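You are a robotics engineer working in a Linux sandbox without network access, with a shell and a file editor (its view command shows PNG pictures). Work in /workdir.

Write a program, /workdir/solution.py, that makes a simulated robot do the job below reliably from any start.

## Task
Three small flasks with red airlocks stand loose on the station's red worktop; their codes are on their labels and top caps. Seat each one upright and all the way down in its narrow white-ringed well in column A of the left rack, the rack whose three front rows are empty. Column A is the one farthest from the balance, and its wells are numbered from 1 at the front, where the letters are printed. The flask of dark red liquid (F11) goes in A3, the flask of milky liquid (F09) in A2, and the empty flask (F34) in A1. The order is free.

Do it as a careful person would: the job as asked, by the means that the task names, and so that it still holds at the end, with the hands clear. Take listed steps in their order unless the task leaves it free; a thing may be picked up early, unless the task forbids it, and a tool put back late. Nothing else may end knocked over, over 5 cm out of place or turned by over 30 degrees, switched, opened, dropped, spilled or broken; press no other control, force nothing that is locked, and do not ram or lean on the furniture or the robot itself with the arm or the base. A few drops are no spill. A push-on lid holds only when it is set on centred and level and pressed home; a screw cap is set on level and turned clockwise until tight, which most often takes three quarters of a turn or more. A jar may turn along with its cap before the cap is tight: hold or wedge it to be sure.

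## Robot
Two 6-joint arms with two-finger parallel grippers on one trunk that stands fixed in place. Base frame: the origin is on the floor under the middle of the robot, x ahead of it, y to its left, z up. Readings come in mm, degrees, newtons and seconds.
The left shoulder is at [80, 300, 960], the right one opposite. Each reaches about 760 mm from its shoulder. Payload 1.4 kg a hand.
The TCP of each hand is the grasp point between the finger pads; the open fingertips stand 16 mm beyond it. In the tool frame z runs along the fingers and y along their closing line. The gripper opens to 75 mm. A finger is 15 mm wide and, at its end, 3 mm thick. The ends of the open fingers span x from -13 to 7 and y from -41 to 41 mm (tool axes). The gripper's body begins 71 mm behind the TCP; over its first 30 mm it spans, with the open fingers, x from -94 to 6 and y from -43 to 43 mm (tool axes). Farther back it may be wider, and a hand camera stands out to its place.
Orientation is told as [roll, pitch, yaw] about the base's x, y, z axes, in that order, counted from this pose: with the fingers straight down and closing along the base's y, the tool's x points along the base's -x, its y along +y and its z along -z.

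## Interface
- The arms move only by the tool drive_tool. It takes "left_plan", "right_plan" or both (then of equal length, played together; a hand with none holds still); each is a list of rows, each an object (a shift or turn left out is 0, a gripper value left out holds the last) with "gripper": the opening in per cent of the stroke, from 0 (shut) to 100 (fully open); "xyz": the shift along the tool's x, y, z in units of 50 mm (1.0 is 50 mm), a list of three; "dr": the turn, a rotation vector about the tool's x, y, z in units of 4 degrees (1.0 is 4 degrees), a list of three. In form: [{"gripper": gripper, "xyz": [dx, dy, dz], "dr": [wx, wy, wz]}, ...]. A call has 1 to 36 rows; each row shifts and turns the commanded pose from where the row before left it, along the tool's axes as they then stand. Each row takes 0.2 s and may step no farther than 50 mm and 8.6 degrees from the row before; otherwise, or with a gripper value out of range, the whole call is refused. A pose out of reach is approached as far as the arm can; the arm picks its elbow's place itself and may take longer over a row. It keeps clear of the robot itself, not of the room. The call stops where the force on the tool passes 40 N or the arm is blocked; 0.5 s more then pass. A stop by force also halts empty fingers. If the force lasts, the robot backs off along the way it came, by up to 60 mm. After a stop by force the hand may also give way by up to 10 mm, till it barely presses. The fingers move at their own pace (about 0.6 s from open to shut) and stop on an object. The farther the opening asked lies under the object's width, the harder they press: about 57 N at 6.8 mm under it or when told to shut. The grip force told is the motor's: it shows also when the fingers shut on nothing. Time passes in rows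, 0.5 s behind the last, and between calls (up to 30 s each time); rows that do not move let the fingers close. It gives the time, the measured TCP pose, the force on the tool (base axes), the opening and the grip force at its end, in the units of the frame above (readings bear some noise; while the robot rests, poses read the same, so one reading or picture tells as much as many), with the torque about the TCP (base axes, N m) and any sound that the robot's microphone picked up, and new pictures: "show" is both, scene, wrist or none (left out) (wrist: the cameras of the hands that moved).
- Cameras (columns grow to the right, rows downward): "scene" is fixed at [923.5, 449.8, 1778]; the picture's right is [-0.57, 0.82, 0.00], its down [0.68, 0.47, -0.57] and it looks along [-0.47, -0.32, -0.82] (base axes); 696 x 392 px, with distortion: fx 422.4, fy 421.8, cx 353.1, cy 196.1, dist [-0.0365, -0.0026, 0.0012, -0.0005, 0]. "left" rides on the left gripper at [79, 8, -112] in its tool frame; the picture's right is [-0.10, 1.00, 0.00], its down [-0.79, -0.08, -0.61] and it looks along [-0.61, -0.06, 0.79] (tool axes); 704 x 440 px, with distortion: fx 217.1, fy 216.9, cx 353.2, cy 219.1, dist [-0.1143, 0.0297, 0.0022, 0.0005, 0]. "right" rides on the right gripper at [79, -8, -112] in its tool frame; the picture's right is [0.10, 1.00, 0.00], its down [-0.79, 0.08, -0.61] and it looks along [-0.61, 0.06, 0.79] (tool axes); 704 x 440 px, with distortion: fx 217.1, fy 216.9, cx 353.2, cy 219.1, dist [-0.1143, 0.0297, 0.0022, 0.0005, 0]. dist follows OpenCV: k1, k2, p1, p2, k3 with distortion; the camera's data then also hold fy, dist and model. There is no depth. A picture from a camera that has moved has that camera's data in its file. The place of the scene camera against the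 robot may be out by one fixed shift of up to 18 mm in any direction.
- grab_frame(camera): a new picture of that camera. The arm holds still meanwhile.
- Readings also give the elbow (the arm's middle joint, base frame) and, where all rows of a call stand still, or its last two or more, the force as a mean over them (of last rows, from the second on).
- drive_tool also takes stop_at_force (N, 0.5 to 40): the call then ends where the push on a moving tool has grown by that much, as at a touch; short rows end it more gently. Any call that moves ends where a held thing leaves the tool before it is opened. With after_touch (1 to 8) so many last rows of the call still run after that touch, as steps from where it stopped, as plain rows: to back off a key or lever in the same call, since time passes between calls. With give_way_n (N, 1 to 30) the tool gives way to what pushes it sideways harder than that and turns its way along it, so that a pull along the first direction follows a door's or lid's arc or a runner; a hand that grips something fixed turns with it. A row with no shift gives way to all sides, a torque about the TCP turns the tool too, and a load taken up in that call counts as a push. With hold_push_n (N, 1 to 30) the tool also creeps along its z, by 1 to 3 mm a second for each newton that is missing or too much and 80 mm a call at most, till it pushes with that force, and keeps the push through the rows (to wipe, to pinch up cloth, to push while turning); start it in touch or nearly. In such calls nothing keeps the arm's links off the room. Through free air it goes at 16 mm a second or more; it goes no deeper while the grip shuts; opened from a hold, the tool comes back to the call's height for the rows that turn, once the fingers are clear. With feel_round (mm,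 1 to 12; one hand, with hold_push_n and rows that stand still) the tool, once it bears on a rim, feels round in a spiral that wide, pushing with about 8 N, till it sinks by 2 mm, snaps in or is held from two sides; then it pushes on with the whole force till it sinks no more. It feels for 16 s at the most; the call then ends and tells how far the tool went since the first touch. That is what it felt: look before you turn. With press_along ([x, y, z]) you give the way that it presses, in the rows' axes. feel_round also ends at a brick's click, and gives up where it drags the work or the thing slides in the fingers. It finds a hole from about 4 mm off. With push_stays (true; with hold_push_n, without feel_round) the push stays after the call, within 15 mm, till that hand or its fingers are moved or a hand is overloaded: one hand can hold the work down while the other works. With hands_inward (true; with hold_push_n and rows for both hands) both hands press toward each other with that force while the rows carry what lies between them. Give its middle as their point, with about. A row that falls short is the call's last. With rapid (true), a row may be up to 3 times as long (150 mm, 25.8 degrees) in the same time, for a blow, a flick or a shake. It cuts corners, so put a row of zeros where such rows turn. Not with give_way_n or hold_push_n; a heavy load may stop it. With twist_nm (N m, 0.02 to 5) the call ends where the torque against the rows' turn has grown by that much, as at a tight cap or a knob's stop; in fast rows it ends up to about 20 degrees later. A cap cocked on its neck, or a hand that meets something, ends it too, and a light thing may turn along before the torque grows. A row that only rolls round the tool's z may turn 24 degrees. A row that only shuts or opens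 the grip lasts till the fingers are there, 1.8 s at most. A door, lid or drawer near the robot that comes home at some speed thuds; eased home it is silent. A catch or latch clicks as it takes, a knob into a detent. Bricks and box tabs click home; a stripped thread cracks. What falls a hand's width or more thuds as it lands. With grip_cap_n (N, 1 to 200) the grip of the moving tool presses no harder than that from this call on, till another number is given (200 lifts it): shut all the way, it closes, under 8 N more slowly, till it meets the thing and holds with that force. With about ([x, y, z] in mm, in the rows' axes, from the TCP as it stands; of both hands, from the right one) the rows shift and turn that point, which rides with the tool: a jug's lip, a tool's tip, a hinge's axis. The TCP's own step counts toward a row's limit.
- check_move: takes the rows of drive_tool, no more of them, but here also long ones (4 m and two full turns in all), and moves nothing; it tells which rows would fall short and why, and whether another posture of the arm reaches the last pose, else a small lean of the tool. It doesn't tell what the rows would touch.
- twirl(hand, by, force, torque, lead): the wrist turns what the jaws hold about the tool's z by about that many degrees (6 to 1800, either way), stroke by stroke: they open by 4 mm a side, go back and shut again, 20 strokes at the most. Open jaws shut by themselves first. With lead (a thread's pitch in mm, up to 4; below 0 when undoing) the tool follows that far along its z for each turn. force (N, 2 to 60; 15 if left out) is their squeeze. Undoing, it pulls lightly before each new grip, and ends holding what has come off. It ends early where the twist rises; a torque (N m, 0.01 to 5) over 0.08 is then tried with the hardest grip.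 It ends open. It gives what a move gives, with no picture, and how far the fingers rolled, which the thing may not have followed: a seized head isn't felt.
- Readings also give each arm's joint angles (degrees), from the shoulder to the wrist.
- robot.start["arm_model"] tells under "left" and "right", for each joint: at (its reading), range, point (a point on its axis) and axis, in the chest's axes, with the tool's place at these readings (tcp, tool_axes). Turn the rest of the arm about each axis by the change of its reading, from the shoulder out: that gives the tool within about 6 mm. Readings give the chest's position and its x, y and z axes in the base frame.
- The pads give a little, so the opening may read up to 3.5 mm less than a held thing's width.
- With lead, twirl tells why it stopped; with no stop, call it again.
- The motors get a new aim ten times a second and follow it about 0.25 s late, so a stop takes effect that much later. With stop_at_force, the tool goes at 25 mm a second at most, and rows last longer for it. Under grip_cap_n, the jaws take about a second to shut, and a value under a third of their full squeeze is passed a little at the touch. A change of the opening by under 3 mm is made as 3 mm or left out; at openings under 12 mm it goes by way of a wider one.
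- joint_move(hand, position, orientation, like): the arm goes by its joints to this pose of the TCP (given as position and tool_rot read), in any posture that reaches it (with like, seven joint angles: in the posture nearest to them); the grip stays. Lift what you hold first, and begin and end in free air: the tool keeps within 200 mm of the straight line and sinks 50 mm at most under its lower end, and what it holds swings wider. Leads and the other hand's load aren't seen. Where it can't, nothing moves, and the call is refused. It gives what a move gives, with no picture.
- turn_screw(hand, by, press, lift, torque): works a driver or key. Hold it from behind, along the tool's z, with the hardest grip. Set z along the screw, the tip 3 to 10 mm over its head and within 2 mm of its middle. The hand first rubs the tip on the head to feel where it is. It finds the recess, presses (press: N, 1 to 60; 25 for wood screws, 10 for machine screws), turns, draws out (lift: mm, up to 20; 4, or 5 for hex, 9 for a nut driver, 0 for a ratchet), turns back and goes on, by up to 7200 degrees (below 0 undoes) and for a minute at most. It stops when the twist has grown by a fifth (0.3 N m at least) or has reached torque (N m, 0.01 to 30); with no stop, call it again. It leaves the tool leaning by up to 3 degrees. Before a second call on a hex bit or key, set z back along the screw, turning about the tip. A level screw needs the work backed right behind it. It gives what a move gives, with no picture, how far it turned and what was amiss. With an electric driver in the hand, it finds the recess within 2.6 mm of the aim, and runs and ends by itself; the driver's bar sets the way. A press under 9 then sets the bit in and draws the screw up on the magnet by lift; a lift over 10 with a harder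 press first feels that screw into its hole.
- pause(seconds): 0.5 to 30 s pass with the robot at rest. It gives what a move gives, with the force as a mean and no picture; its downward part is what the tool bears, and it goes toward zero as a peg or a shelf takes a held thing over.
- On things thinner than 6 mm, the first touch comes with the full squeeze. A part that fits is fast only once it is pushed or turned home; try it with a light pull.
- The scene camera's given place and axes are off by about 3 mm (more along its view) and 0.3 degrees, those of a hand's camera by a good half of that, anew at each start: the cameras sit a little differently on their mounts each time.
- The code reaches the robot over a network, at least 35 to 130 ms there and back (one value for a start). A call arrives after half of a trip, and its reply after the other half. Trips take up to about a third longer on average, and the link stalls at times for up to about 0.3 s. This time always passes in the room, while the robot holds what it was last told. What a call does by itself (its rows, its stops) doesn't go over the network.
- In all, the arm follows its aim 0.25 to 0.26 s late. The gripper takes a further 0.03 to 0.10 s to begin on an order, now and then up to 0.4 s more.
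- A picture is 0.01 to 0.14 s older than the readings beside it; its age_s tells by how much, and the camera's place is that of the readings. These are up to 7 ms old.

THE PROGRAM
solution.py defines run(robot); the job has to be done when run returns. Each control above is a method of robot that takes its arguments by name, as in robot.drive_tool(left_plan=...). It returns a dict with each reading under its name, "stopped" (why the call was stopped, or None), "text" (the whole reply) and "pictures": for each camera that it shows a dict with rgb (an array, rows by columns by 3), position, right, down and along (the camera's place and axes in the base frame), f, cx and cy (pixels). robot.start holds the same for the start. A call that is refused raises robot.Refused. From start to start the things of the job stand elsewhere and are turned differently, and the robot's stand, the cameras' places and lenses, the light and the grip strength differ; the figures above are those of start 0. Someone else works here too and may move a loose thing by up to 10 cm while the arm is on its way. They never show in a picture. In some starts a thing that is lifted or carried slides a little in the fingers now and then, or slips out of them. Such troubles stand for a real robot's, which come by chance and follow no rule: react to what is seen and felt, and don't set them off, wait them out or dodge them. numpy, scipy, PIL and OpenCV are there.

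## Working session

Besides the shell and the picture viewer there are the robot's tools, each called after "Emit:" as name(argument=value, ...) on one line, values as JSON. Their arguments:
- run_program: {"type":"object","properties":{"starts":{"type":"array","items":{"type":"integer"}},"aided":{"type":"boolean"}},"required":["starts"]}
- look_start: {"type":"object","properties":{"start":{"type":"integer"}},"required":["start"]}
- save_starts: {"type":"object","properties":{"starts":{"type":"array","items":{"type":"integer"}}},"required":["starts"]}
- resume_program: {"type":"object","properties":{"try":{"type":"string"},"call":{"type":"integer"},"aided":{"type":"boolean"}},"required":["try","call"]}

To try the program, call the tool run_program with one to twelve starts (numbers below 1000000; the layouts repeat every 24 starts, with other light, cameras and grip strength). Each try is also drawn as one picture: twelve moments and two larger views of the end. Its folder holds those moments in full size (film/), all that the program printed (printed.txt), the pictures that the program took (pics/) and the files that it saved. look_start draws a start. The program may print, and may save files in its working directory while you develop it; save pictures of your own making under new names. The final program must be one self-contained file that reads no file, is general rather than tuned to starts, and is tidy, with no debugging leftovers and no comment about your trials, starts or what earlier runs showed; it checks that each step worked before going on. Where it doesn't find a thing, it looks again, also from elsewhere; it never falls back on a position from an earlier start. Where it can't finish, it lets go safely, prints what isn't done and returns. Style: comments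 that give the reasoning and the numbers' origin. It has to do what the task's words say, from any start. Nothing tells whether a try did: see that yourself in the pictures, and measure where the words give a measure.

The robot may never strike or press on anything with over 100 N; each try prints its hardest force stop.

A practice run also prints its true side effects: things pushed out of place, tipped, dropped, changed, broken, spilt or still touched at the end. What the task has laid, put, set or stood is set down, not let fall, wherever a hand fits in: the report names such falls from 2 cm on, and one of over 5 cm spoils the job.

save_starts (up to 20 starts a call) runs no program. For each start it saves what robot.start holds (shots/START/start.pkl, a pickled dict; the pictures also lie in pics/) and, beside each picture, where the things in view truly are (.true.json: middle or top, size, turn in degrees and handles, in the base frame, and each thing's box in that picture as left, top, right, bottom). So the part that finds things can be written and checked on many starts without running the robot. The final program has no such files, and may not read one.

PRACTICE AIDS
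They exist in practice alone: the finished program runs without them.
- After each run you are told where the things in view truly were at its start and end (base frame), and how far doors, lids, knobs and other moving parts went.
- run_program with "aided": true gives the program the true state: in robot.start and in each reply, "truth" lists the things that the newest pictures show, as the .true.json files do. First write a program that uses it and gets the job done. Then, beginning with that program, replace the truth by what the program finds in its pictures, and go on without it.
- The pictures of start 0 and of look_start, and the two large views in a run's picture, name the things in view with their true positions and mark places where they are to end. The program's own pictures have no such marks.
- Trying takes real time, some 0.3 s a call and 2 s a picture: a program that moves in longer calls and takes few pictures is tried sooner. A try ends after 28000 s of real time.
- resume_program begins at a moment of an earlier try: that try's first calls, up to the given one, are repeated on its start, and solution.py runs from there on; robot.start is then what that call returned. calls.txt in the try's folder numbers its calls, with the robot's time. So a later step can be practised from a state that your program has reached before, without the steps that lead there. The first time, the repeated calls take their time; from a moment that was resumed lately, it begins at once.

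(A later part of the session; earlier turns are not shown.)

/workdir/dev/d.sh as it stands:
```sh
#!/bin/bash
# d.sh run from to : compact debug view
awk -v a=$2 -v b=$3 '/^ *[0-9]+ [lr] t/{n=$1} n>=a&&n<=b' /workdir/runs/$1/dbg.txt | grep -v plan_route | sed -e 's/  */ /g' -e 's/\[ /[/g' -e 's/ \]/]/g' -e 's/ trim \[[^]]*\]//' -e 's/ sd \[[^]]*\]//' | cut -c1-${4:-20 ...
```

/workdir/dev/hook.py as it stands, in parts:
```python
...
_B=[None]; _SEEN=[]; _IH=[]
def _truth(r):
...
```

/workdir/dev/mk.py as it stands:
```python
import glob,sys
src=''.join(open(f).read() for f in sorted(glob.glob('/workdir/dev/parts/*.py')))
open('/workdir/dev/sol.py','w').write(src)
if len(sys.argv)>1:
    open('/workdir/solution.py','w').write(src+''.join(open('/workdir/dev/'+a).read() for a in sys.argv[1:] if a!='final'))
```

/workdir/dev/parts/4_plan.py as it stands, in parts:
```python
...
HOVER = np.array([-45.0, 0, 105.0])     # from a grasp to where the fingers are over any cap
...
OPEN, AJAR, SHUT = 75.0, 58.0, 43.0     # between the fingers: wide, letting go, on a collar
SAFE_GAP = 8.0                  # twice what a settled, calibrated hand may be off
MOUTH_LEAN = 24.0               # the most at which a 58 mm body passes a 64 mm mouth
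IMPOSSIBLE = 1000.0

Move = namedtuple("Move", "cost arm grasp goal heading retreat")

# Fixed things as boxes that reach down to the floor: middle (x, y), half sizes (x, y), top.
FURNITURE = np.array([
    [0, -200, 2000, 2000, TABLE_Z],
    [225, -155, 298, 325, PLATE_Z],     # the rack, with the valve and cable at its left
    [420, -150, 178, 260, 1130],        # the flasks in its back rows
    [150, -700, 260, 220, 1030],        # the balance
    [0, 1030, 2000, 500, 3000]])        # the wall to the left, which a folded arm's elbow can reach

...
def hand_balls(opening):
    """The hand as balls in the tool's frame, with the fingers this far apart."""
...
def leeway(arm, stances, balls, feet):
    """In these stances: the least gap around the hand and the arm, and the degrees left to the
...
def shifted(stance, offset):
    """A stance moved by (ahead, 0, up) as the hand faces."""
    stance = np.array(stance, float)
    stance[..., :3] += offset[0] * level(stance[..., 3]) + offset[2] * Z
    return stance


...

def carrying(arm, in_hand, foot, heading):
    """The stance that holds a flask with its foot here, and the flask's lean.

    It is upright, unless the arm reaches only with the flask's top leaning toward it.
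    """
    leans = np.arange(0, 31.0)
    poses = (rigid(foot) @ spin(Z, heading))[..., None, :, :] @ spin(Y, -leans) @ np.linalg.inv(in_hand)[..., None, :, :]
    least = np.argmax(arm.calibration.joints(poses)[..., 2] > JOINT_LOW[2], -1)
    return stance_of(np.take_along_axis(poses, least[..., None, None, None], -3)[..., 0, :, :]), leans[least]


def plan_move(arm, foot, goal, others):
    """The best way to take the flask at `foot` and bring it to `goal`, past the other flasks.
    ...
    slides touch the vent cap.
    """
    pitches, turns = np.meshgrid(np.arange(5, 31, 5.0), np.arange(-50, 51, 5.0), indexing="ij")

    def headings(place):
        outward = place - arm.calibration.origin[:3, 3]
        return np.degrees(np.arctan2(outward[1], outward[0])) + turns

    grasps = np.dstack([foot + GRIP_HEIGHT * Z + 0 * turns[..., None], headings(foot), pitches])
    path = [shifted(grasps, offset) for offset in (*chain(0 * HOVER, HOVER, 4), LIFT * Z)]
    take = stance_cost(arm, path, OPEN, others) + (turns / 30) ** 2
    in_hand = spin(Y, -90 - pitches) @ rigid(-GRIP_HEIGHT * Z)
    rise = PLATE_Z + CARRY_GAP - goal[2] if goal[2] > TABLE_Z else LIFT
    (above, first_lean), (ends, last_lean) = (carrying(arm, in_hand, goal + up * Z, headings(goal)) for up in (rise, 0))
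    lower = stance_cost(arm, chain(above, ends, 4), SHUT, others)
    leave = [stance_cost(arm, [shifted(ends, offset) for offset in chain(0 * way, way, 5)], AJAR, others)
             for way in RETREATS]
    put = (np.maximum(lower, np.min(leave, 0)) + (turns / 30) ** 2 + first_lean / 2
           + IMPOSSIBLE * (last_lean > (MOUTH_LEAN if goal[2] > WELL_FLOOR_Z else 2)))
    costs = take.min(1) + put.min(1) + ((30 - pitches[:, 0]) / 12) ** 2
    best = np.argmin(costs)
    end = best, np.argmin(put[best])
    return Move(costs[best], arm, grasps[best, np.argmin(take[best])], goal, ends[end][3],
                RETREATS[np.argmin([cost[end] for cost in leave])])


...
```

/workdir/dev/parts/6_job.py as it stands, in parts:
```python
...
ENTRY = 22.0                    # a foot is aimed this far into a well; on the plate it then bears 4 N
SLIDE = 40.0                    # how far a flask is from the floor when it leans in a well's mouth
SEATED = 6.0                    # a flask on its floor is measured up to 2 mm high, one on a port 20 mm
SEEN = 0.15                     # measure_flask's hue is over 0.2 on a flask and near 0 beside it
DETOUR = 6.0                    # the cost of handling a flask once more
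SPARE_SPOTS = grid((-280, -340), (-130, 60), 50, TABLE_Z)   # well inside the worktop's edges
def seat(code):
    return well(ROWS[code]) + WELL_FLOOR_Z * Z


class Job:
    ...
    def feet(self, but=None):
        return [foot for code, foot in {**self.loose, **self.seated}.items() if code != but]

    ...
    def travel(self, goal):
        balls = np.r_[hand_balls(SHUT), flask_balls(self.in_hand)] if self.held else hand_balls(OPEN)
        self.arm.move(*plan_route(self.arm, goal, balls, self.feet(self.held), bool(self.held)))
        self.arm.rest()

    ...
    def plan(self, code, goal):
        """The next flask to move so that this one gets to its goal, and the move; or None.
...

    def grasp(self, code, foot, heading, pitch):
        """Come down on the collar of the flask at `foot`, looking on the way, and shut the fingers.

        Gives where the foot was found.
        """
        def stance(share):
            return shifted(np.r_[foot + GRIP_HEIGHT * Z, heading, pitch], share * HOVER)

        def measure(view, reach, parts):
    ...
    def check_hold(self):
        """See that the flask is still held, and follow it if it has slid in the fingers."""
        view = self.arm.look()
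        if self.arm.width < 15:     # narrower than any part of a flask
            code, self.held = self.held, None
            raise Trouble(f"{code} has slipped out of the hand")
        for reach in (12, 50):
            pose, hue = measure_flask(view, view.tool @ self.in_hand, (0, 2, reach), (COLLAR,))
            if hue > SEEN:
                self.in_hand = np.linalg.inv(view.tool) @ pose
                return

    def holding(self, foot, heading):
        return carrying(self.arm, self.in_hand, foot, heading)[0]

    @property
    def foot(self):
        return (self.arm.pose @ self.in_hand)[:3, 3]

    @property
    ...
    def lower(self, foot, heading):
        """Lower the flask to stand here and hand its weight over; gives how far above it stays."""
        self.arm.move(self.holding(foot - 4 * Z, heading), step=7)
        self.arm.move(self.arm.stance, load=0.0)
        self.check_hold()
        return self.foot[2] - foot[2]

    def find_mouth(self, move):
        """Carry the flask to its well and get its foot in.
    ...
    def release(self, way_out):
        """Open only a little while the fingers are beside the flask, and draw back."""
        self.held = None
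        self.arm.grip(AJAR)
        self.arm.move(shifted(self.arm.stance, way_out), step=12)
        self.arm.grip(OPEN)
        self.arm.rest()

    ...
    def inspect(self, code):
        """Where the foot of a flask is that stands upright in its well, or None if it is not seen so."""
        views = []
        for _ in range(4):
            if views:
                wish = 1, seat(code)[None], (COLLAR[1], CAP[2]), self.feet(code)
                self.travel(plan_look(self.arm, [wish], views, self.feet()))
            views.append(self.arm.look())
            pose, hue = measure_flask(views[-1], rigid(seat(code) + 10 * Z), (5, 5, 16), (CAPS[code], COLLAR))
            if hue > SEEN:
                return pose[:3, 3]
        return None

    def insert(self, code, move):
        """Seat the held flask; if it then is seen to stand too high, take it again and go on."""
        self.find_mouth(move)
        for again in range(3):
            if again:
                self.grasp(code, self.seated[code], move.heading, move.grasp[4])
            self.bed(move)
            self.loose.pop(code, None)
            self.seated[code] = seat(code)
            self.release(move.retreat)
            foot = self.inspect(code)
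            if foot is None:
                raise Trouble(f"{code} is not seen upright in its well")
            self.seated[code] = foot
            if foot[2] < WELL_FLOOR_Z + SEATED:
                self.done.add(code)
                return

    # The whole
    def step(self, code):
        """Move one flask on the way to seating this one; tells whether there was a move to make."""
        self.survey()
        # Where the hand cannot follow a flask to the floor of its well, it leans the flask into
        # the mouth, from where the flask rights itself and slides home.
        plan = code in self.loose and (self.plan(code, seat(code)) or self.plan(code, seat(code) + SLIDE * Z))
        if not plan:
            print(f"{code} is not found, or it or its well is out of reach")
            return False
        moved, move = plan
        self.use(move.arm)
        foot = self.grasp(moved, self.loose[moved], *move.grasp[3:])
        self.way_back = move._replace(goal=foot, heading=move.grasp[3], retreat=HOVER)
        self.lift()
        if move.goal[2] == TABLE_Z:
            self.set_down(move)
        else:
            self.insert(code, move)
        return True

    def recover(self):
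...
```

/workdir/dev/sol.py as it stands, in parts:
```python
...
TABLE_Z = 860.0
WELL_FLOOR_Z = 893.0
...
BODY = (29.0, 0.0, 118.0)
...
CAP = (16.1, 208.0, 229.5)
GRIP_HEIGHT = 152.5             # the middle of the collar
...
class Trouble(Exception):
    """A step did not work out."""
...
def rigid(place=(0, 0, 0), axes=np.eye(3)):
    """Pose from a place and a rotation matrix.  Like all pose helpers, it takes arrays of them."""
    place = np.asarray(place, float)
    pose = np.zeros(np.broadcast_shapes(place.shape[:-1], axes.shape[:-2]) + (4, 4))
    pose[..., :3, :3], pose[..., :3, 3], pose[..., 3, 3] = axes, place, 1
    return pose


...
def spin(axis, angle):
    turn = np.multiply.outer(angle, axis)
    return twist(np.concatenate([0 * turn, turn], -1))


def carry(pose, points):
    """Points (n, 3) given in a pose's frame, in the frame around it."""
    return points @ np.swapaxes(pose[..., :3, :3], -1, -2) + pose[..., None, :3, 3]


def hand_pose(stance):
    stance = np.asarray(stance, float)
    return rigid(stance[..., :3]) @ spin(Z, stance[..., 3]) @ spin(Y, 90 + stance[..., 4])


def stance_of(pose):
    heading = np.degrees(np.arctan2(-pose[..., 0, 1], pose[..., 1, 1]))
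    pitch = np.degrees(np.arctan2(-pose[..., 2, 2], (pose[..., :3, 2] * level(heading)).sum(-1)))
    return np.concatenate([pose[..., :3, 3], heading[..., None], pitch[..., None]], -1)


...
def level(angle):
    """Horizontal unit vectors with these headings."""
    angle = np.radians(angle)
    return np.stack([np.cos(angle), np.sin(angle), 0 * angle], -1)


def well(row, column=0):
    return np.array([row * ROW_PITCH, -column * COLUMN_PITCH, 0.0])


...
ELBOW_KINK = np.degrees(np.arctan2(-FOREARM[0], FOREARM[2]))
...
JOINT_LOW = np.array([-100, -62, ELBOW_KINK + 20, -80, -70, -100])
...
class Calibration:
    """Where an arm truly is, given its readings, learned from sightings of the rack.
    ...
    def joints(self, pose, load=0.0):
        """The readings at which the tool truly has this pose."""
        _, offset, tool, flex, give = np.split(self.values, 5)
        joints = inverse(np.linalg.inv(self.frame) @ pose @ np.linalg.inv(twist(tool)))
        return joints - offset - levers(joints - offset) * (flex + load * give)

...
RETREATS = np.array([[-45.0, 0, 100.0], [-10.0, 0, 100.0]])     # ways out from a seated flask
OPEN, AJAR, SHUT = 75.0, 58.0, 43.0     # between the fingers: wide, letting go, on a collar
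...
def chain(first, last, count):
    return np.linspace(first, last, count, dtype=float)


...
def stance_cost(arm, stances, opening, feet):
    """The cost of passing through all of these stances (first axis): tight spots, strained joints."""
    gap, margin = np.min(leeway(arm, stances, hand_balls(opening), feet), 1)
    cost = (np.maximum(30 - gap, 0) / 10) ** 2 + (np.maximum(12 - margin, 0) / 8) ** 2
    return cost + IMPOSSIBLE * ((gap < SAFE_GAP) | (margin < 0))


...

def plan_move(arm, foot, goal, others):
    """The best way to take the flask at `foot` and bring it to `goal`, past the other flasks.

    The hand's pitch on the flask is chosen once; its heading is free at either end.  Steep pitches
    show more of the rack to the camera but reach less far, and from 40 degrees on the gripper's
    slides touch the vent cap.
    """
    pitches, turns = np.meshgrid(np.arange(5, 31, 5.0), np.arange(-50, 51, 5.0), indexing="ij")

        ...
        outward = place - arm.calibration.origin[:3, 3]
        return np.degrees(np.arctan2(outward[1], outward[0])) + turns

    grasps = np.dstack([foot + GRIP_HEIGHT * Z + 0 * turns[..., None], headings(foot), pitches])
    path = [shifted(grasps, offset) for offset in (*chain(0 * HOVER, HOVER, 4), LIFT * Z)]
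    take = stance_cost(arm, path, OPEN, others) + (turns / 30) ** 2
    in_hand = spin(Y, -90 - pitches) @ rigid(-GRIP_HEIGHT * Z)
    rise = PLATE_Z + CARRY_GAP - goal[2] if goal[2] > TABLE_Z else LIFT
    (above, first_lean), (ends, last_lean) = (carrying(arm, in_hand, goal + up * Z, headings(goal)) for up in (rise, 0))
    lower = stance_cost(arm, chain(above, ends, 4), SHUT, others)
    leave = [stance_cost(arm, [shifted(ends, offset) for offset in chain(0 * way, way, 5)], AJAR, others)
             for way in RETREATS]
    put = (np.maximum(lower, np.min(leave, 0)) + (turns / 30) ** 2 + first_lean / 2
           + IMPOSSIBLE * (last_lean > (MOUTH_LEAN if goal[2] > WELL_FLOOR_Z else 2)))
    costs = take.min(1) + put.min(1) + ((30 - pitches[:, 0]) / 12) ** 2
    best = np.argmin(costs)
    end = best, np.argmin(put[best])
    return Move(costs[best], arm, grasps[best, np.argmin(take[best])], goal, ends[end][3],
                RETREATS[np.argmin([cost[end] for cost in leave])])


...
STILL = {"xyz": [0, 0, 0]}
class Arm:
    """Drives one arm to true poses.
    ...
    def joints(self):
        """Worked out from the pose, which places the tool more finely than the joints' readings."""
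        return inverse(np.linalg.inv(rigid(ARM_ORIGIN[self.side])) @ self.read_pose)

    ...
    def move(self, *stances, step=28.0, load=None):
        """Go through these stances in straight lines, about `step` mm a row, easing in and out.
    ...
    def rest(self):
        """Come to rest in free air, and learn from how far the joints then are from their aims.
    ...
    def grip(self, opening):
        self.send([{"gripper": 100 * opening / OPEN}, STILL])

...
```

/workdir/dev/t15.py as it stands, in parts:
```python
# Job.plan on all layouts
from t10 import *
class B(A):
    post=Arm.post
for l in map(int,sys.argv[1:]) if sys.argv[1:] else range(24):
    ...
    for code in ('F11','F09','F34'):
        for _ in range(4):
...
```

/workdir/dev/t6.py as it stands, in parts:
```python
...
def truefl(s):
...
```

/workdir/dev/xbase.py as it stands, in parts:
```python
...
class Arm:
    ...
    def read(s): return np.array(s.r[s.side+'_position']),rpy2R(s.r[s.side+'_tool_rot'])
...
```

```bash
cd /workdir; cp -r dev/parts dev/parts_v4; python - <<'E'
def sub(f,a,b):
    s=open(f).read(); assert s.count(a)==1,(f,a,s.count(a)); open(f,'w').write(s.replace(a,b))
P='dev/parts/4_plan.py'; J='dev/parts/6_job.py'
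sub(P,'''MOUTH_LEAN = 24.0               # the most at which a 58 mm body passes a 64 mm mouth
IMPOSSIBLE = 1000.0

Move = namedtuple("Move", "cost arm grasp goal heading retreat")
''','''IMPOSSIBLE = 1000.0

# A well beyond reach is filled by leaning the flask into its mouth, top toward the arm.  Friction
# wedges it there at leans from 18 to 40 degrees; pushed more upright than that, it slides home.
WEDGED = 30.0                   # the way that it then has left to the floor
MOST_LEAN = 41.0
RIM = np.array([-BODY[0], 0, 30.0])     # the point of its wall that lies on the well's rim
FAR_HOLD = np.array([-6.0, 0, 10.0])    # for more reach, its collar is held high and by the fingertips

Move = namedtuple("Move", "cost arm hold grasp goal heading retreat")
''')
sub(P,'''def carrying(arm, in_hand, foot, heading):
    """The stance that holds a flask with its foot here, and the flask's lean.

    It is upright, unless the arm reaches only with the flask's top leaning toward it.
    """
    leans = np.arange(0, 31.0)
    poses = (rigid(foot) @ spin(Z, heading))[..., None, :, :] @ spin(Y, -leans) @ np.linalg.inv(in_hand)[..., None, :, :]
    least = np.argmax(arm.calibration.joints(poses)[..., 2] > JOINT_LOW[2], -1)
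    return stance_of(np.take_along_axis(poses, least[..., None, None, None], -3)[..., 0, :, :]), leans[least]
''','''def leaning(in_hand, foot, heading, lean):
    """The hand's pose on a flask that has tipped toward it, about RIM, from standing at `foot`."""
    return rigid(foot) @ spin(Z, heading) @ rigid(RIM) @ spin(Y, -lean) @ np.linalg.inv(in_hand @ rigid(RIM))


def carrying(arm, in_hand, foot, heading, elbow=JOINT_LOW[2]):
    """The stance that holds a flask here, and the flask's lean: none, or the least that reaches."""
    lean = np.zeros(np.shape(heading))
    for _ in range(50):
        pose = leaning(in_hand, foot, heading, lean)
        short = arm.calibration.joints(pose)[..., 2] < elbow
        if not short.any():
            break
        lean = lean + short
    return stance_of(pose), lean
''')
sub(P,'''    grasps = np.dstack([foot + GRIP_HEIGHT * Z + 0 * turns[..., None], headings(foot), pitches])
''','''    wedged = goal[2] > WELL_FLOOR_Z
    hold = GRIP_HEIGHT * Z + wedged * FAR_HOLD
    grasps = shifted(np.dstack([foot + 0 * turns[..., None], headings(foot), pitches]), hold)
''')
sub(P,'rigid(-GRIP_HEIGHT * Z)','rigid(-hold)')
sub(P,'(MOUTH_LEAN if goal[2] > WELL_FLOOR_Z else 2)','wedged * MOST_LEAN')
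sub(P,'Move(costs[best], arm, grasps','Move(costs[best], arm, hold, grasps')
sub(J,'''SLIDE = 40.0                    # how far a flask is from the floor when it leans in a well's mouth
''','')
sub(J,'def grasp(self, code, foot, heading, pitch):','def grasp(self, code, foot, hold, heading, pitch):')
sub(J,'shifted(np.r_[foot + GRIP_HEIGHT * Z, heading, pitch], share * HOVER)','shifted(np.r_[foot, heading, pitch], hold + share * HOVER)')
sub(J,'''        return (self.arm.pose @ self.in_hand)[:3, 3]
''','''        """Where the held flask's foot is, or would be if it did not lean."""
        return carry(self.arm.pose @ self.in_hand, RIM[None])[0] - spin(Z, self.arm.stance[3])[:3, :3] @ RIM
''')
sub(J,'''        """Where the foot of a flask is that stands upright in its well, or None if it is not seen so."""''',
'''        """Tells whether a flask is seen upright in its well, and notes whether it is all the way down."""''')
sub(J,'''            if hue > SEEN:
                return pose[:3, 3]
        return None
''','''            if hue > SEEN:
                self.seated[code] = pose[:3, 3]
                if pose[2, 3] < WELL_FLOOR_Z + SEATED:
                    self.done.add(code)
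                return True
        return False
''')
sub(J,'self.seated[code], move.heading, move.grasp[4])','self.seated[code], move.hold, move.heading, move.grasp[4])')
sub(J,'''            foot = self.inspect(code)
            if foot is None:
                raise Trouble(f"{code} is not seen upright in its well")
            self.seated[code] = foot
            if foot[2] < WELL_FLOOR_Z + SEATED:
                self.done.add(code)
                return
''','''            if not self.inspect(code):
                raise Trouble(f"{code} is not seen upright in its well")
            if code in self.done:
                return

    def tip_in(self, code, move):
        """Leave the held flask leaning in the mouth of its well, and right it with the shut
        fingertips, which reach 3 cm farther than a grip does."""
        arm = self.arm
        self.find_mouth(move)
        self.lower(move.goal, move.heading)
        lean = carrying(arm, self.in_hand, move.goal, move.heading)[1]
        self.loose.pop(code)
        self.seated[code] = move.goal - GRIP_HEIGHT * np.sin(np.radians(lean)) * level(move.heading)
        self.release(move.retreat)
        for bend in (13, 9, 5):
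            least = carrying(arm, NUDGE, move.goal, move.heading, ELBOW_KINK + bend)[1]
            path = stance_of(leaning(NUDGE, move.goal, move.heading, np.linspace(lean + 12, max(least, 8), 8)))
            self.travel(shifted(path[0], 90 * Z))
            arm.move(path[0], step=12)
            arm.grip(0)
            arm.move(*path[1:], step=10)
            arm.rest()
            arm.move(*path[::-1], shifted(path[0], 90 * Z), step=15)
            arm.grip(OPEN)
            if self.inspect(code):
                return
        raise Trouble(f"{code} stays leaning in its well")
''')
sub(J,'''        # Where the hand cannot follow a flask to the floor of its well, it leans the flask into
        # the mouth, from where the flask rights itself and slides home.
''','')
sub(J,'seat(code) + SLIDE * Z','seat(code) + WEDGED * Z')
sub(J,'self.loose[moved], *move.grasp[3:])','self.loose[moved], move.hold, *move.grasp[3:])')
sub(J,'''        else:
            self.insert(code, move)
''','''        elif move.goal[2] == WELL_FLOOR_Z:
            self.insert(code, move)
        else:
            self.tip_in(code, move)
''')
sub(J,'''DETOUR = 6.0 ''','''# A flask's pose in the tool's frame while the fingertips, 16 mm beyond the TCP, touch its cap.
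NUDGE = rigid(16 * Z) @ spin(Y, -90 - 37.0) @ rigid((CAP[0], 0, -CAP[1] - 2))
DETOUR = 6.0 ''')
E
python dev/mk.py hook.py; cd dev; sed -i 's/SLIDE/WEDGED/' t15.py; cat > t25.py <<'E'
from t10 import *
import pickle
class B(A):
    post=Arm.post
for run,idx in (('031_start23',-1),('026_start23',30)):
    L=pickle.load(open(f'../runs/{run}/log.pkl','rb')); e=L[idx]; l=23
    J=Job.__new__(Job); J.left=B('left',l); J.right=B('right',l); J.left.side='left'; J.right.side='right'; J.loose=truefl(l); J.seated={}; out=[]; t=time.time()
    J.left.calibration=Calibration(e['origin']); J.left.calibration.values=e['values']
    for code in ('F11','F09','F34'):
        for _ in range(4):
            t=time.time()
            k,m=J.plan(code,seat(code)) or J.plan(code,seat(code)+WEDGED*Z) or (0,None)
            if m is None:
                print(code,'imp',plan_move(J.left,J.loose[code],seat(code)+WEDGED*Z,[]).cost,time.time()-t); break
            ih=spin(Y,-90-m.grasp[4])@rigid(-m.hold); s,lean=carrying(J.left,ih,m.goal,m.heading)
            print(m.arm.side,k,round(m.cost,1),m.grasp,m.goal,m.heading,lean,s,time.time()-t)
            if m.goal[2]>900:
                for b in (13,9,5):
                    s,le=carrying(J.left,NUDGE,m.goal,m.heading,ELBOW_KINK+b); print('   ',b,le,s,(hand_pose(s)@[0,0,16,1])[:3]-m.goal*[1,1,0])
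                p=stance_of(leaning(NUDGE,m.goal,m.heading,np.linspace(lean+12,max(le,8),8))); print(p.round(),leeway(J.left,p,hand_balls(0),J.feet(k)))
            if m.goal[2]==TABLE_Z: J.loose[k]=m.goal
            else: J.seated[k]=seat(k); del J.loose[k]; break
E
python t25.py
```

```text
F11 imp 1028.1932238768659 13.287919759750366
left F34 0.1 [-236.    48.  1012.5   -1.3   30. ] [-130.  -40.  860.] -20.694922371259743 0.0 [-130.   -40.  1012.5  -20.7   30. ] 12.665079593658447
left F09 12.3 [-306.   -70.4 1022.5   -5.4    5. ] [ 89.   0. 923.] -14.459844243290174 7.0 [  67.4    5.6 1087.3  -14.5   -2. ] 11.716494798660278
    13 21.0 [  -4.8   24.2 1130.1  -14.5   16. ] [ -78.9   20.3 1125.7]
    9 21.0 [  -4.8   24.2 1130.1  -14.5   16. ] [ -78.9   20.3 1125.7]
    5 21.0 [  -4.8   24.2 1130.1  -14.5   16. ] [ -78.9   20.3 1125.7]
[[   1.   23. 1132.  -14.   18.]
 [   0.   23. 1132.  -14.   18.]
 [  -0.   23. 1132.  -14.   17.]
 [  -1.   23. 1131.  -14.   17.]
 [  -2.   24. 1131.  -14.   17.]
 [  -3.   24. 1131.  -14.   17.]
 [  -4.   24. 1130.  -14.   16.]
 [  -5.   24. 1130.  -14.   16.]] (array([65.6, 65.8, 66. , 66.2, 66.4, 66.6, 66.9, 67.1]), array([-18.2, -18.2, -18.2, -18.2, -18.2,  -9.3,  -4.9,  -1.6]))
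left F34 2.8 [-130.   -40.  1012.5  -10.7   10. ] [  0.   0. 893.] -5.072332325712436 0.0 [  -0.     0.  1045.5   -5.1   10. ] 0.07911801338195801
left F34 0.1 [-236.    48.  1012.5   -1.2   30. ] [-230. -190.  860.] -25.754950934857757 0.0 [-230.  -190.  1012.5  -25.8   30. ] 13.446483612060547
left F11 26.4 [-202.5 -341.  1022.5  -42.    30. ] [178.   0. 923.] -3.9512030694224323 37.0 [  87.8    6.2 1072.7   -4.    -7. ] 10.129037380218506
    13 32.0 [  48.9    8.9 1113.9   -4.     5. ] [-113.2    7.8 1112.5]
    9 32.0 [  48.9    8.9 1113.9   -4.     5. ] [-113.2    7.8 1112.5]
    5 31.0 [  51.7    8.7 1115.6   -4.     6. ] [-110.4    7.6 1113.9]
[[   6.   12. 1077.   -4.  -12.]
 [  12.   11. 1084.   -4.   -9.]
 [  18.   11. 1090.   -4.   -7.]
 [  24.   11. 1096.   -4.   -4.]
 [  31.   10. 1101.   -4.   -2.]
 [  38.   10. 1106.   -4.    1.]
 [  45.    9. 1111.   -4.    3.]
 [  52.    9. 1116.   -4.    6.]] (array([13.1, 21.2, 30.2, 39.6, 49.4, 59.2, 69.2, 79.2]), array([ 39.3,  46. ,  41.9,  36.2,  29.4,  21. ,   9.7, -14.9]))
left F09 11.7 [-306.   -70.4 1022.5   -5.3    5. ] [ 89.   0. 923.] 0.5713772098265499 6.0 [  69.    -0.2 1087.2    0.6   -1. ] 12.45667839050293
    13 20.0 [  -4.7   -0.9 1131.2    0.6   17. ] [ -78.4   -0.8 1126.6]
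    9 20.0 [  -4.7   -0.9 1131.2    0.6   17. ] [ -78.4   -0.8 1126.6]
    5 20.0 [  -4.7   -0.9 1131.2    0.6   17. ] [ -78.4   -0.8 1126.6]
[[   2.   -1. 1133.    1.   19.]
 [   1.   -1. 1133.    1.   19.]
 [  -0.   -1. 1133.    1.   18.]
 [  -1.   -1. 1132.    1.   18.]
 [  -2.   -1. 1132.    1.   18.]
 [  -3.   -1. 1132.    1.   18.]
 [  -4.   -1. 1132.    1.   17.]
 [  -5.   -1. 1131.    1.   17.]] (array([142.1, 141.5, 140.9, 140.3, 139.7, 139.1, 138.5, 137.9]), array([-18.7, -18.7, -18.7, -18.7, -18.7, -18.7, -10.4,  -5.7]))
left F34 2.5 [-230.  -190.  1012.5  -30.8   15. ] [  0.   0. 893.] -5.036932916060887 0.0 [   0.     0.  1045.5   -5.    15. ] 0.07566237449645996
```

```bash
cd /workdir; cat > dev/sub.py <<'E'
def sub(f,a,b):
    f='/workdir/dev/parts/'+{'H':'1_head','V':'2_vision','F':'3_flasks','P':'4_plan','A':'5_arm','J':'6_job'}[f]+'.py'
    s=open(f).read(); assert s.count(a)==1,(f,a,s.count(a)); open(f,'w').write(s.replace(a,b))
def cut(f,a,b,new):
    f='/workdir/dev/parts/'+{'H':'1_head','V':'2_vision','F':'3_flasks','P':'4_plan','A':'5_arm','J':'6_job'}[f]+'.py'
    s=open(f).read(); assert s.count(a)==1,(f,a,s.count(a)); i=s.index(a); j=s.index(b,i); open(f,'w').write(s[:i]+new+s[j:])
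E
cd dev; python - <<'E'
from sub import *
cut('P','def leaning(','def plan_move','''def carrying(arm, in_hand, foot, heading, most=MOST_LEAN):
    """The stance that holds a flask at this foot, and the flask's lean: none, or the least tip
    toward the arm, about RIM, with which the arm reaches."""
    lean = np.zeros(np.shape(heading))
    while True:
        pose = rigid(foot) @ spin(Z, heading) @ rigid(RIM) @ spin(Y, -lean) @ np.linalg.inv(in_hand @ rigid(RIM))
        short = (arm.calibration.joints(pose)[..., 2] < JOINT_LOW[2]) & (lean < most)
        if not short.any():
            return stance_of(pose), lean
        lean = lean + short


''')
sub('P','MOST_LEAN = 41.0\n','MOST_LEAN = 44.0                # over the plate; going down, the arm takes off 3 or 4 degrees\n')
sub('P','''
Move = namedtuple''','''# The TCP's way, from the place of the wedged foot, on which the shut fingertips follow the cap
# from a lean of 50 degrees to one of 8.  They reach farthest when they point a little upward.
NUDGE, NUDGE_PITCH = np.linspace((-195, 0, 166), (-55, 0, 200), 71), -18.0

Move = namedtuple''')
cut('P','    (above, first_lean), (ends','    costs = take','''    (above, lean), (ends, _) = (carrying(arm, in_hand, goal + up * Z, headings(goal), wedged * MOST_LEAN)
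                                for up in (rise, 0))
    lower = stance_cost(arm, chain(above, ends, 4), SHUT, others)
    if wedged:
        nudges = np.dstack([goal + 0 * turns[..., None], headings(goal), NUDGE_PITCH + 0 * turns])
        lower += lean / 2 + stance_cost(arm, [shifted(nudges, offset) for offset in NUDGE[:41:20]], 0, others)
    leave = [stance_cost(arm, [shifted(ends, offset) for offset in chain(0 * way, way, 5)], AJAR, others)
             for way in RETREATS]
    put = np.maximum(lower, np.min(leave, 0)) + (turns / 30) ** 2
''')
cut('J',"# A flask's pose in the tool's frame while the fingertips",'DETOUR = 6.0','')
cut('J','        for bend in (13, 9, 5):','            arm.grip(OPEN)\n            if self.inspect','''        line = np.array([shifted(np.r_[move.goal, move.heading, NUDGE_PITCH], offset) for offset in NUDGE])
        for bend in (12, 8, 4):     # the straighter the elbow, the less exact the hand's height
            end = line[arm.calibration.joints(hand_pose(line))[:, 2] > ELBOW_KINK + bend][-1]
            self.travel(shifted(line[0], 70 * Z))
            arm.move(line[0], step=12)
            arm.grip(0)
            arm.move(end, step=10)
            arm.rest()
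            arm.move(line[0], shifted(line[0], 70 * Z), step=15)
''')
E
python - <<'E'
s=open('t25.py').read()
i=s.index("                for b in (13"); j=s.index("            if m.goal[2]==TABLE_Z: J")
s=s[:i]+"""                line=np.array([shifted(np.r_[m.goal,m.heading,NUDGE_PITCH],o) for o in NUDGE]); b=J.left.calibration.joints(hand_pose(line))[:,2]-ELBOW_KINK
                print([(hand_pose(line[b>k][-1])@[0,0,16,1])[:3]-m.goal*[1,1,0] for k in (12,8,4)],leeway(J.left,line[::10],hand_balls(0),J.feet(k)),leeway(J.left,s,hand_balls(SHUT),J.feet(k)))
"""+s[j:]
open('t25.py','w').write(s)
E
python mk.py hook.py; python t25.py
```

```text
F11 imp 1030.085637068856 11.228870868682861
left F34 0.1 [-236.    48.  1012.5   -1.3   30. ] [-130.  -40.  860.] -20.694922371259743 0.0 [-130.   -40.  1012.5  -20.7   30. ] 10.454151153564453
left F09 12.2 [-306.   -70.4 1022.5   -5.4    5. ] [ 89.   0. 923.] -14.459844243290174 7.0 [  67.4    5.6 1087.3  -14.5   -2. ] 9.680971145629883
[array([ -38.5,    9.9, 1127.9]), array([ -38.5,    9.9, 1127.9]), array([ -38.5,    9.9, 1127.9])] (array([55.8, 44.3, 35.9, 31.6, 31.6, 33.3, 35.7, 40.5]), array([17.6, 20.6, 23.7, 27. , 30.5, 34.3, 38.6, 32.4])) (np.float64(33.67859091688956), np.float64(4.157739807738253))
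left F34 2.8 [-130.   -40.  1012.5  -10.7   10. ] [  0.   0. 893.] -5.072332325712436 0.0 [  -0.     0.  1045.5   -5.1   10. ] 0.0511014461517334
left F34 0.1 [-236.    48.  1012.5   -1.2   30. ] [-230. -190.  860.] -25.754950934857757 0.0 [-230.  -190.  1012.5  -25.8   30. ] 10.99035096168518
left F11 28.3 [-202.5 -341.  1022.5  -42.    30. ] [178.   0. 923.] -3.9512030694224323 37.0 [  87.8    6.2 1072.7   -4.    -7. ] 8.795211791992188
[array([ -69.6,    4.8, 1120.7]), array([ -69.6,    4.8, 1120.7]), array([ -67.6,    4.7, 1121.1])] (array([22.7, 13.7, 16.2, 21.1, 26. , 30.8, 35.7, 40.5]), array([ 27.7,  31.5,  35.8,  34.3,  22.9,   7.1, -18.7, -18.7])) (np.float64(9.162752667274617), np.float64(2.3447837246448415))
left F09 11.4 [-306.   -70.4 1022.5   -5.3    5. ] [ 89.   0. 923.] 0.5713772098265499 6.0 [  69.    -0.2 1087.2    0.6   -1. ] 9.881121397018433
[array([ -39.8,   -0.4, 1127.9]), array([ -39.8,   -0.4, 1127.9]), array([ -39.8,   -0.4, 1127.9])] (array([96. , 88.8, 71.3, 55.5, 42.8, 35.4, 35.7, 40.5]), array([17.7, 20.6, 23.6, 26.8, 30.2, 33.9, 38. , 35.2])) (np.float64(35.59681062584127), np.float64(4.738338907592066))
left F34 2.5 [-230.  -190.  1012.5  -30.8   15. ] [  0.   0. 893.] -5.036932916060887 0.0 [   0.     0.  1045.5   -5.    15. ] 0.050866127014160156
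```

```bash
cd /workdir/dev; python - <<'E'
from sub import *
sub('P','WEDGED = 30.0','WEDGED = 34.0')
sub('P','(-195, 0, 166), (-55, 0, 200)','(-195, 0, 162), (-55, 0, 196)')
E
python mk.py hook.py; python t25.py | grep F11
```

```text
left F11 28.6 [-202.5 -341.  1022.5  -42.    30. ] [178.   0. 927.] -3.9791239026608736 38.0 [  85.8    6.4 1075.6   -4.    -8. ] 8.412806987762451
left F11 27.1 [-202.5 -341.  1022.5  -42.    30. ] [178.   0. 927.] -3.9512030694224323 37.0 [  87.8    6.2 1076.7   -4.    -7. ] 7.635471343994141
```

Emit:
run_program(starts=[23], aided=true)

```text
start 23: the program ran to its end; ended at 243 s after 143 calls; force stops 0; side effects: none; picture: runs/033_start23/film.png
truly, at the start (base frame, mm): small fermentation flask middle [493.0, -96.0, 939.0], turned -173.0 degrees; small fermentation flask middle [396.0, 157.0, 939.0], turned 23.0 degrees; small fermentation flask middle [461.0, 296.0, 939.0], turned 152.0 degrees; left rack well A1 top [692.0, 238.0, 893.0], turned -90.0 degrees; airlock middle [456.0, 286.0, 1041.0], turned 152.0 degrees; vent cap middle [456.0, 286.0, 1076.0], turned 152.0 degrees; airlock middle [494.0, -107.0, 1041.0], turned -173.0 degrees; airlock middle [392.0, 167.0, 1044.0], turned 23.0 degrees; vent cap middle [494.0, -107.0, 1077.0], turned -173.0 degrees; left coolant valve middle [670.0, 382.0, 890.0], turned to 0.0 degrees (shut 0.0, open 90.0); vent cap middle [392.0, 167.0, 1082.0], turned 23.0 degrees; balance test key middle [683.0, -491.0, 928.0], slid to -0.0 (shut 0.0, open 2.0); balance log key middle [680.0, -520.0, 916.0], slid to -0.0 (shut 0.0, open 2.0); left rack cable middle [760.0, 352.0, 907.0]; balance middle [795.0, -410.0, 920.0], turned -90.0 degrees
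truly, at the end (base frame, mm): small fermentation flask middle [823.0, 247.0, 991.0], turned -125.0 degrees; small fermentation flask middle [396.0, 157.0, 939.0], turned 23.0 degrees; small fermentation flask middle [699.0, 246.0, 972.0], turned 148.0 degrees; vent cap middle [392.0, 167.0, 1082.0], turned 23.0 degrees; airlock middle [392.0, 167.0, 1044.0], turned 23.0 degrees; vent cap middle [693.0, 237.0, 1109.0], turned 148.0 degrees; airlock middle [693.0, 237.0, 1074.0], turned 148.0 degrees; vent cap middle [730.0, 241.0, 1092.0], turned -125.0 degrees
truly, parts that move: left coolant valve turns from 0 (shut) to 90 (open) degrees: 0 at the start, 0 to 0 on the way, 0 at the end; balance test key slides from 0 (shut) to 2 (open) mm: -0 at the start, -0 to -0 on the way, -0 at the end; balance log key slides from 0 (shut) to 2 (open) mm: -0 at the start, -0 to -0 on the way, -0 at the end; balance tare key slides from 0 (shut) to 2 (open) mm: -0 at the start, -0 to -0 on the way, -0 at the end; balance power key slides from 0 (shut) to 2 (open) mm: -0 at the start, -0 to -0 on the way, -0 at the end
NEW place call 52 [-223. -191.  860.] tilt 0 hand [-340. -134. 1168.]
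the left arm stopped: stopped in row 1 (left hand): the arm was blocked; the commanded pose is now the measured one
F09 is not found, or it or its well is out of reach
NOT DONE: F11 in A3
NOT DONE: F09 in A2
F34 is seated in A1
```

```bash
cd /workdir; dev/d.sh 033_start23 66 100 210
```

```text
 66 l t115 step/grasp n2 at [-204.3 -341.5 1024.5] h-42 p29.9 miss [-1.2 -0.7 2.2] lag 2 e [-0.1 -0.4 0.2 0.1 -0.1 0.] w51.1
 67 l t116 step/grasp n2 at [-204. -341.5 1024.6] h-42 p29.9 miss [-1. -0.5 2.3] lag 2 e [-0.1 -0.4 0.1 0.1 -0.1 0.1] w42.5
 68 l t118 step/lift n7 at [-201.6 -344.1 894.8] h-42 p30.8 miss [-2.9 -0.8 -5.1] lag 36 e [-0. 0.3 0.1 0.4 0.2 0.] w42.5
 69 l t119 step/lift/check_hold n1 at [-201.5 -344.1 895.4] h-42 p30.8 miss [-2.8 -0.8 -4.5] lag 36 e [-0.1 0.4 -0.1 0.5 0. -0.] w42.5
 TRUE-model: foot [-0.4 2.2 -0.9] collar [0.2 0.2 -0.9] tilt [1.1 -0.7] foot at [-200.3 -342.2 894.5] IH [8.3 0.2 11.6]
 rack n162 innov [1.7 -0. -0.5 -0. 0.2 0.3]
 measure_flask [-202.6 -343.7 894.3] change [0. -0.6 0. -0. 0. 0.] share 0.34
 70 l t126 step/tip_in/find_mouth/travel n29 at [179.9 -2.6 963.7] h-4 p-5.3 miss [-7.5 -2.5 -36.5] lag 77 e [-0.3 1.9 -1.9 4.8 -0.2 0.2] w42.5
 71 l t127 step/tip_in/find_mouth/travel n1 at [185.4 -3.6 984.] h-4 p-8.0 miss [-1.9 -3.1 -16.2] lag 66 e [-0.3 1.5 -2.1 2.7 -0. 0.2] w42.5
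 72 l t128 step/tip_in/find_mouth/travel n1 at [182.7 -3.3 970.5] h-4 p-7.0 miss [-4.6 -2.9 -29.7] lag 78 e [-0.3 0.9 0.7 1.6 -0. 0.2] w42.5
 73 l t129 step/tip_in/find_mouth/travel n1 at [182.7 -3.3 970.4] h-4 p-6.9 miss [-4.6 -2.9 -29.8] lag 78 e [-0.3 0.9 0.7 1.6 -0. 0.2] w42.5
 74 l t129 step/tip_in/find_mouth/check_hold n1 at [182.7 -3.2 970.5] h-4 p-7.0 miss [-4.6 -2.8 -29.7] lag 78 e [-0.2 0.9 0.7 1.6 -0. 0.2] w42.5
 TRUE-model: foot [-5.4 -0.3 -5.8] collar [-3.7 -2.3 -4.5] tilt [-33.7 -0.8] foot at [177.3 -3.1 964.7] IH [11.6 -2.9 6.7]
 rack None
 measure_flask [182.5 -2.9 970.7] change [0. 0.3 0.3 0. 0. -0.] share 0.39
 75 l t132 step/tip_in/find_mouth/enter n8 at [187.2 1.2 957.7] h-4 p-6.4 miss [0. 1.8 7.5] lag 51 e [0.1 -0. -1.2 1. -0. 0.2] w42.5
 76 l t133 step/tip_in/lower n4 at [186.6 0.8 953.1] h-4 p-6.8 miss [-3.7 1.4 6.7] lag 54 e [0. -1.4 0.8 0.9 -0. 0.2] w42.5
 77 l t134 step/tip_in/lower n4 at [190.8 0.2 946.3] h-4 p-7.0 miss [0.5 1.1 -0.2] lag 9 e [0. 0.5 -1. 0.6 -0.1 0.2] w42.5
 78 l t135 step/tip_in/lower/check_hold n1 at [190.7 0.2 944.2] h-4 p-6.9 miss [0.5 1.1 -2.3] lag 10 e [0. 0.6 -1. 0.6 0.1 0.2] w42.5
 TRUE-model: foot [-5.7 -0.7 -5.7] collar [-3.6 -2.1 -4.2] tilt [-33.5 -0.8] foot at [185. -0.1 938.5] IH [11.1 -2.5 6.7]
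 rack None
 measure_flask [190.7 0.5 944.2] change [-0. 0.3 -0. -0. 0. -0.] share 0.39
 79 l t136 step/tip_in/release n2 at [88.7 7.1 1076.5] h-4 p-7.5 miss [1.6 0.6 2.2] lag 6 e [0. 0.9 -1.9 0.6 -0.1 0.2] w57.6
 80 l t139 step/tip_in/release n11 at [42.6 9.5 1178.2] h-4 p-8.0 miss [0.5 -0.2 3.9] lag 14 e [-0. 0.2 -0.4 -0.6 0. 0.2] w57.6
 81 l t140 step/tip_in/release n2 at [42.6 9.7 1178.3] h-4 p-8.0 miss [0.4 0. 4.] lag 14 e [-0. 0.2 -0.4 -0.6 0. 0.3] w74.5
 82 l t141 step/tip_in/release n1 at [42.8 9.1 1176.] h-4 p-7.5 miss [0.7 -0.6 1.7] lag 7 e [-0. 0.3 -0.5 -0.1 0.1 0.3] w74.5
 83 l t142 step/tip_in/release n1 at [42.7 9.6 1176.5] h-4 p-7.6 miss [0.5 -0.1 2.2] lag 7 e [-0. 0.2 -0.4 -0.3 0. 0.3] w74.5
 84 l t144 step/tip_in/travel n4 at [-16.1 14. 1151.9] h-4 p-17.7 miss [0.4 0.5 -7.] lag 19 e [0.1 0.3 0.8 -0.8 0.1 -0.] w74.5
 85 l t144 step/tip_in/travel n1 at [-15.3 14.3 1157.5] h-4 p-18.3 miss [1.1 0.8 -1.5] lag 9 e [0.1 0.4 -0.1 -0.6 0. 0.] w74.5
 86 l t145 step/tip_in/travel n1 at [-15.4 14.2 1157.6] h-4 p-18.2 miss [1.1 0.7 -1.4] lag 9 e [0.1 0.4 -0. -0.6 0.2 -0.] w74.5
 87 l t147 step/tip_in n7 at [-18.3 13. 1097.5] h-4 p-19.1 miss [-1.7 -0.6 8.6] lag 9 e [-0.1 -0.6 0. -0.5 0. 0.1] w74.5
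 88 l t149 step/tip_in n2 at [-18.3 13.1 1097.3] h-4 p-19.0 miss [-1.7 -0.6 8.4] lag 8 e [-0. -0.6 0. -0.4 0.1 0.1] w0.0
 89 l t152 step/tip_in n13 at [93.5 5.6 1113.6] h-4 p-17.5 miss [0.4 -0.3 -2.1] lag 7 e [-0. 0.1 -0.2 0.7 0. 0.1] w0.0
 STOP the left arm stopped: stopped in row 1 (left hand): the arm was blocked; the commanded pose is now the measured one
 90 l t154 step/tip_in n1 at [101.2 6.1 1078.1] h-4 p-14.2 miss [1.9 1.7 -9.4] lag 19 e [0.1 1.1 -1.1 0.9 0. 0.] w0.0
 91 l t156 recover n10 at [58.7 8.9 1173.6] h-4 p-15.2 miss [-1.1 1.5 -6.4] lag 16 e [0.1 -1. 3.3 -2.2 0.2 0.1] w0.0
 92 l t158 recover n2 at [57.7 8.8 1177.8] h-4 p-15.6 miss [-2. 1.4 -2.2] lag 11 e [0.1 -1.2 3.1 -2.2 0. 0.1] w74.2
 plan_look [-334.0, -122.0, 1154.0, 20.0, 35.0]
 93 l t164 step/survey/travel n23 at [-334.5 -121.5 1156.1] h20 p35.1 miss [0. 1. 2.6] lag 1 e [0.1 -0.6 0.2 -0.4 0.2 0.1] w74.2
 94 l t165 step/survey/travel n1 at [-334.8 -121.4 1156.3] h20 p35.1 miss [-0.2 1.2 2.8] lag 1 e [0.2 -0.6 0.2 -0.4 0.3 0.3] w74.2
 95 l t166 step/survey n1 at [-334.8 -121.5 1156.2] h20 p35.1 miss [-0.2 1.1 2.7] lag 1 e [0.1 -0.6 0.2 -0.4 0.3 0.2] w74.2
 TRUE [-300.5 -70.8 859.5] [-222.7 -191.4 859.5] [196.8 2. 935.3]
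 rack n384 innov [-0.4 -1.3 0. -0.2 0. 0.1]
 spot_flasks [([-304.0, -72.0, 860.0], [62.0]), ([-228.0, -192.0, 860.0], [60.0])]
 body_colour None
 body_colour None
 plan_look [-375.0, -36.0, 1159.0, -25.0, 31.0]
 96 l t169 step/survey/travel n10 at [-376.5 -35.8 1161.8] h-25 p30.5 miss [-1.8 -0.3 3.3] lag 3 e [0.2 -0.5 -0.1 0. 0.3 -0.2] w74.2
 97 l t170 step/survey/travel n1 at [-376.3 -36.2 1162.1] h-25 p30.4 miss [-1.4 -0.6 3.6] lag 1 e [0.1 -0.5 -0.1 -0.1 0.2 -0.2] w74.2
 98 l t170 step/survey n1 at [-376.3 -36.2 1162.1] h-25 p30.4 miss [-1.4 -0.6 3.6] lag 1 e [0.1 -0.5 -0.1 -0.1 0.2 -0.2] w74.2
 TRUE [-300.5 -70.8 859.5] [-222.7 -191.4 859.5]
 rack n302 innov [0.6 0.1 -0. 0.1 -0.2 -0.2]
 spot_flasks [([-228.0, -192.0, 860.0], [60.0, 58.0]), ([-304.0, -72.0, 860.0], [62.0, 49.0])]
 body_colour [0.4699999988079071, 0.5400000214576721]
 body_colour None
 PLAN F09 None
 PLAN F09 None
 plan_look [-373.0, -141.0, 1180.0, -11.0, 41.0]
 99 l t181 step/survey/travel n6 at [-372.4 -140.1 1179.8] h-11 p41.3 miss [0.7 0.6 -0.3] lag 1 e [0.2 -0.1 0.3 -0.3 0.1 0.3] w74.2
100 l t182 step/survey/travel n1 at [-371.9 -140.3 1181.5] h-11 p41.2 miss [1.2 0.5 1.4] lag 1 e [0.2 0.2 -0.4 -0. 0.1 0.3] w74.2
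```

```bash
cd /workdir; sed -n 76,93p runs/033_start23/calls.txt; python - <<'E'
import pickle
L=pickle.load(open('runs/033_start23/log.pkl','rb'))
for i in (88,89): print(L[i]['q'].round(1),L[i]['aim'].round(1),L[i]['r']['left_joint angles'],L[i]['r']['left_ft_force'],L[i]['r']['text'][:400])
E
cat > dev/x7.py <<'E'


# ======================= experiment: resume
def restore(J,run,n):
    L=pickle.load(open(f'/workdir/runs/{run}/log.pkl','rb')); e=L[n-1]; a=J.left
    a.calibration=Calibration(e['origin']); a.calibration.values=e['values']; a.calibration.covariance*=0.01
    a.aim,a.trim,a.command,a.load=e['aim'],e['trim'],e['cmd'],e['load']; J.in_hand=e['ih']
    _B[0]=np.linalg.inv(rigid([692,238,0.]))
def tell(J,tag):
    r=J.arm.robot.drive_tool(left_plan=[STILL],show='both'); J.arm.reply=r
    T=[(f.round().tolist(),t) for f,ax,t in _truth(r) if f[0]>40 and f[0]<230]
    caps=[np.array(e['centre'])-[870,238,0] for e in r['truth'] if e['name']=='vent cap' and 680<e['centre'][0]<900]
    print(tag,T,caps,'tip',((J.arm.pose@[0,0,16,1])[:3]-well(2)).round(),J.arm.joints,'thud'*r['text'].count('thud'))
def work(self):
    restore(self,'033_start23',78); arm=self.arm
    tell(self,'held'); arm.grip(AJAR); tell(self,'ajar')
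    arm.move(shifted(arm.stance,RETREATS[0]),step=12); tell(self,'up'); arm.grip(OPEN); arm.rest()
    line=np.array([shifted(np.r_[seat('F11')+WEDGED*Z,-4,NUDGE_PITCH],o) for o in NUDGE])
    arm.move(shifted(line[0],70*Z)); arm.rest(); arm.move(line[0],step=12); tell(self,'start'); arm.grip(0); tell(self,'shut')
    for k in (12,20,28,36,42,47,50,52,54):
        arm.move(line[k],step=10); tell(self,k)
Job.work=work
E
python dev/mk.py hook.py x7.py
```

```text
76 131.6 s drive_tool
77 133.0 s drive_tool
78 134.5 s drive_tool
79 135.2 s drive_tool
80 136.4 s drive_tool
81 139.2 s drive_tool
82 140.3 s drive_tool
83 141.2 s drive_tool
84 141.9 s drive_tool
85 143.8 s drive_tool
86 144.5 s drive_tool
87 145.3 s drive_tool
88 147.2 s drive_tool
89 148.6 s drive_tool
90 151.7 s drive_tool
91 153.0 s drive_tool
92 153.8 s joint_move
93 156.3 s drive_tool
[ -4.5  69.2  27.2 -18.1  -0.7   0.8] [ -4.5  69.1  27.5 -18.8  -0.8   0.7] [4.5, 69.2, 0.0, 27.2, -18.1, 90.7, -0.8] [12.3, -0.8, 1.2] time_s: 151.7
left_position: [819.1, 242.7, 1091.6]
left_tool_rot: [176.8, -78.3, 179.5]
left_ft_force: [12.3, -0.8, 1.2]
left_wrist_torque: [-0.01, 0.14, 0.02]
left_width: 0.0
left_gripper_force: 39.9
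left_joint angles: [4.5, 69.2, 0.0, 27.2, -18.1, 90.7, -0.8]
left_elbow: [326.0, 279.0, 1054.0]
right_position: [316.5, -299.7, 1203.8]
right_tool_rot: [0.3, -42.5, -0.3]
right_ft_force: [1.4, 0.4, 
[ -4.5  73.1  24.4 -16.   -0.8   0.8] [ -4.6  72.   25.5 -17.   -0.8   0.8] [4.5, 73.2, 0.0, 24.1, -15.8, 90.7, -0.8] [1.3, 0.6, -0.8] time_s: 153.8
left_position: [825.5, 243.0, 1055.9]
left_tool_rot: [175.3, -81.5, -178.9]
left_ft_force: [1.3, 0.6, -0.8]
left_wrist_torque: [-0.03, 0.03, 0.0]
left_width: 0.0
left_gripper_force: 39.6
left_joint angles: [4.5, 73.2, 0.0, 24.1, -15.8, 90.7, -0.8]
left_elbow: [331.9, 279.0, 1036.0]
right_position: [316.6, -299.7, 1203.8]
right_tool_rot: [0.3, -42.5, -0.3]
right_ft_force: [-0.6, 1.1, 
```

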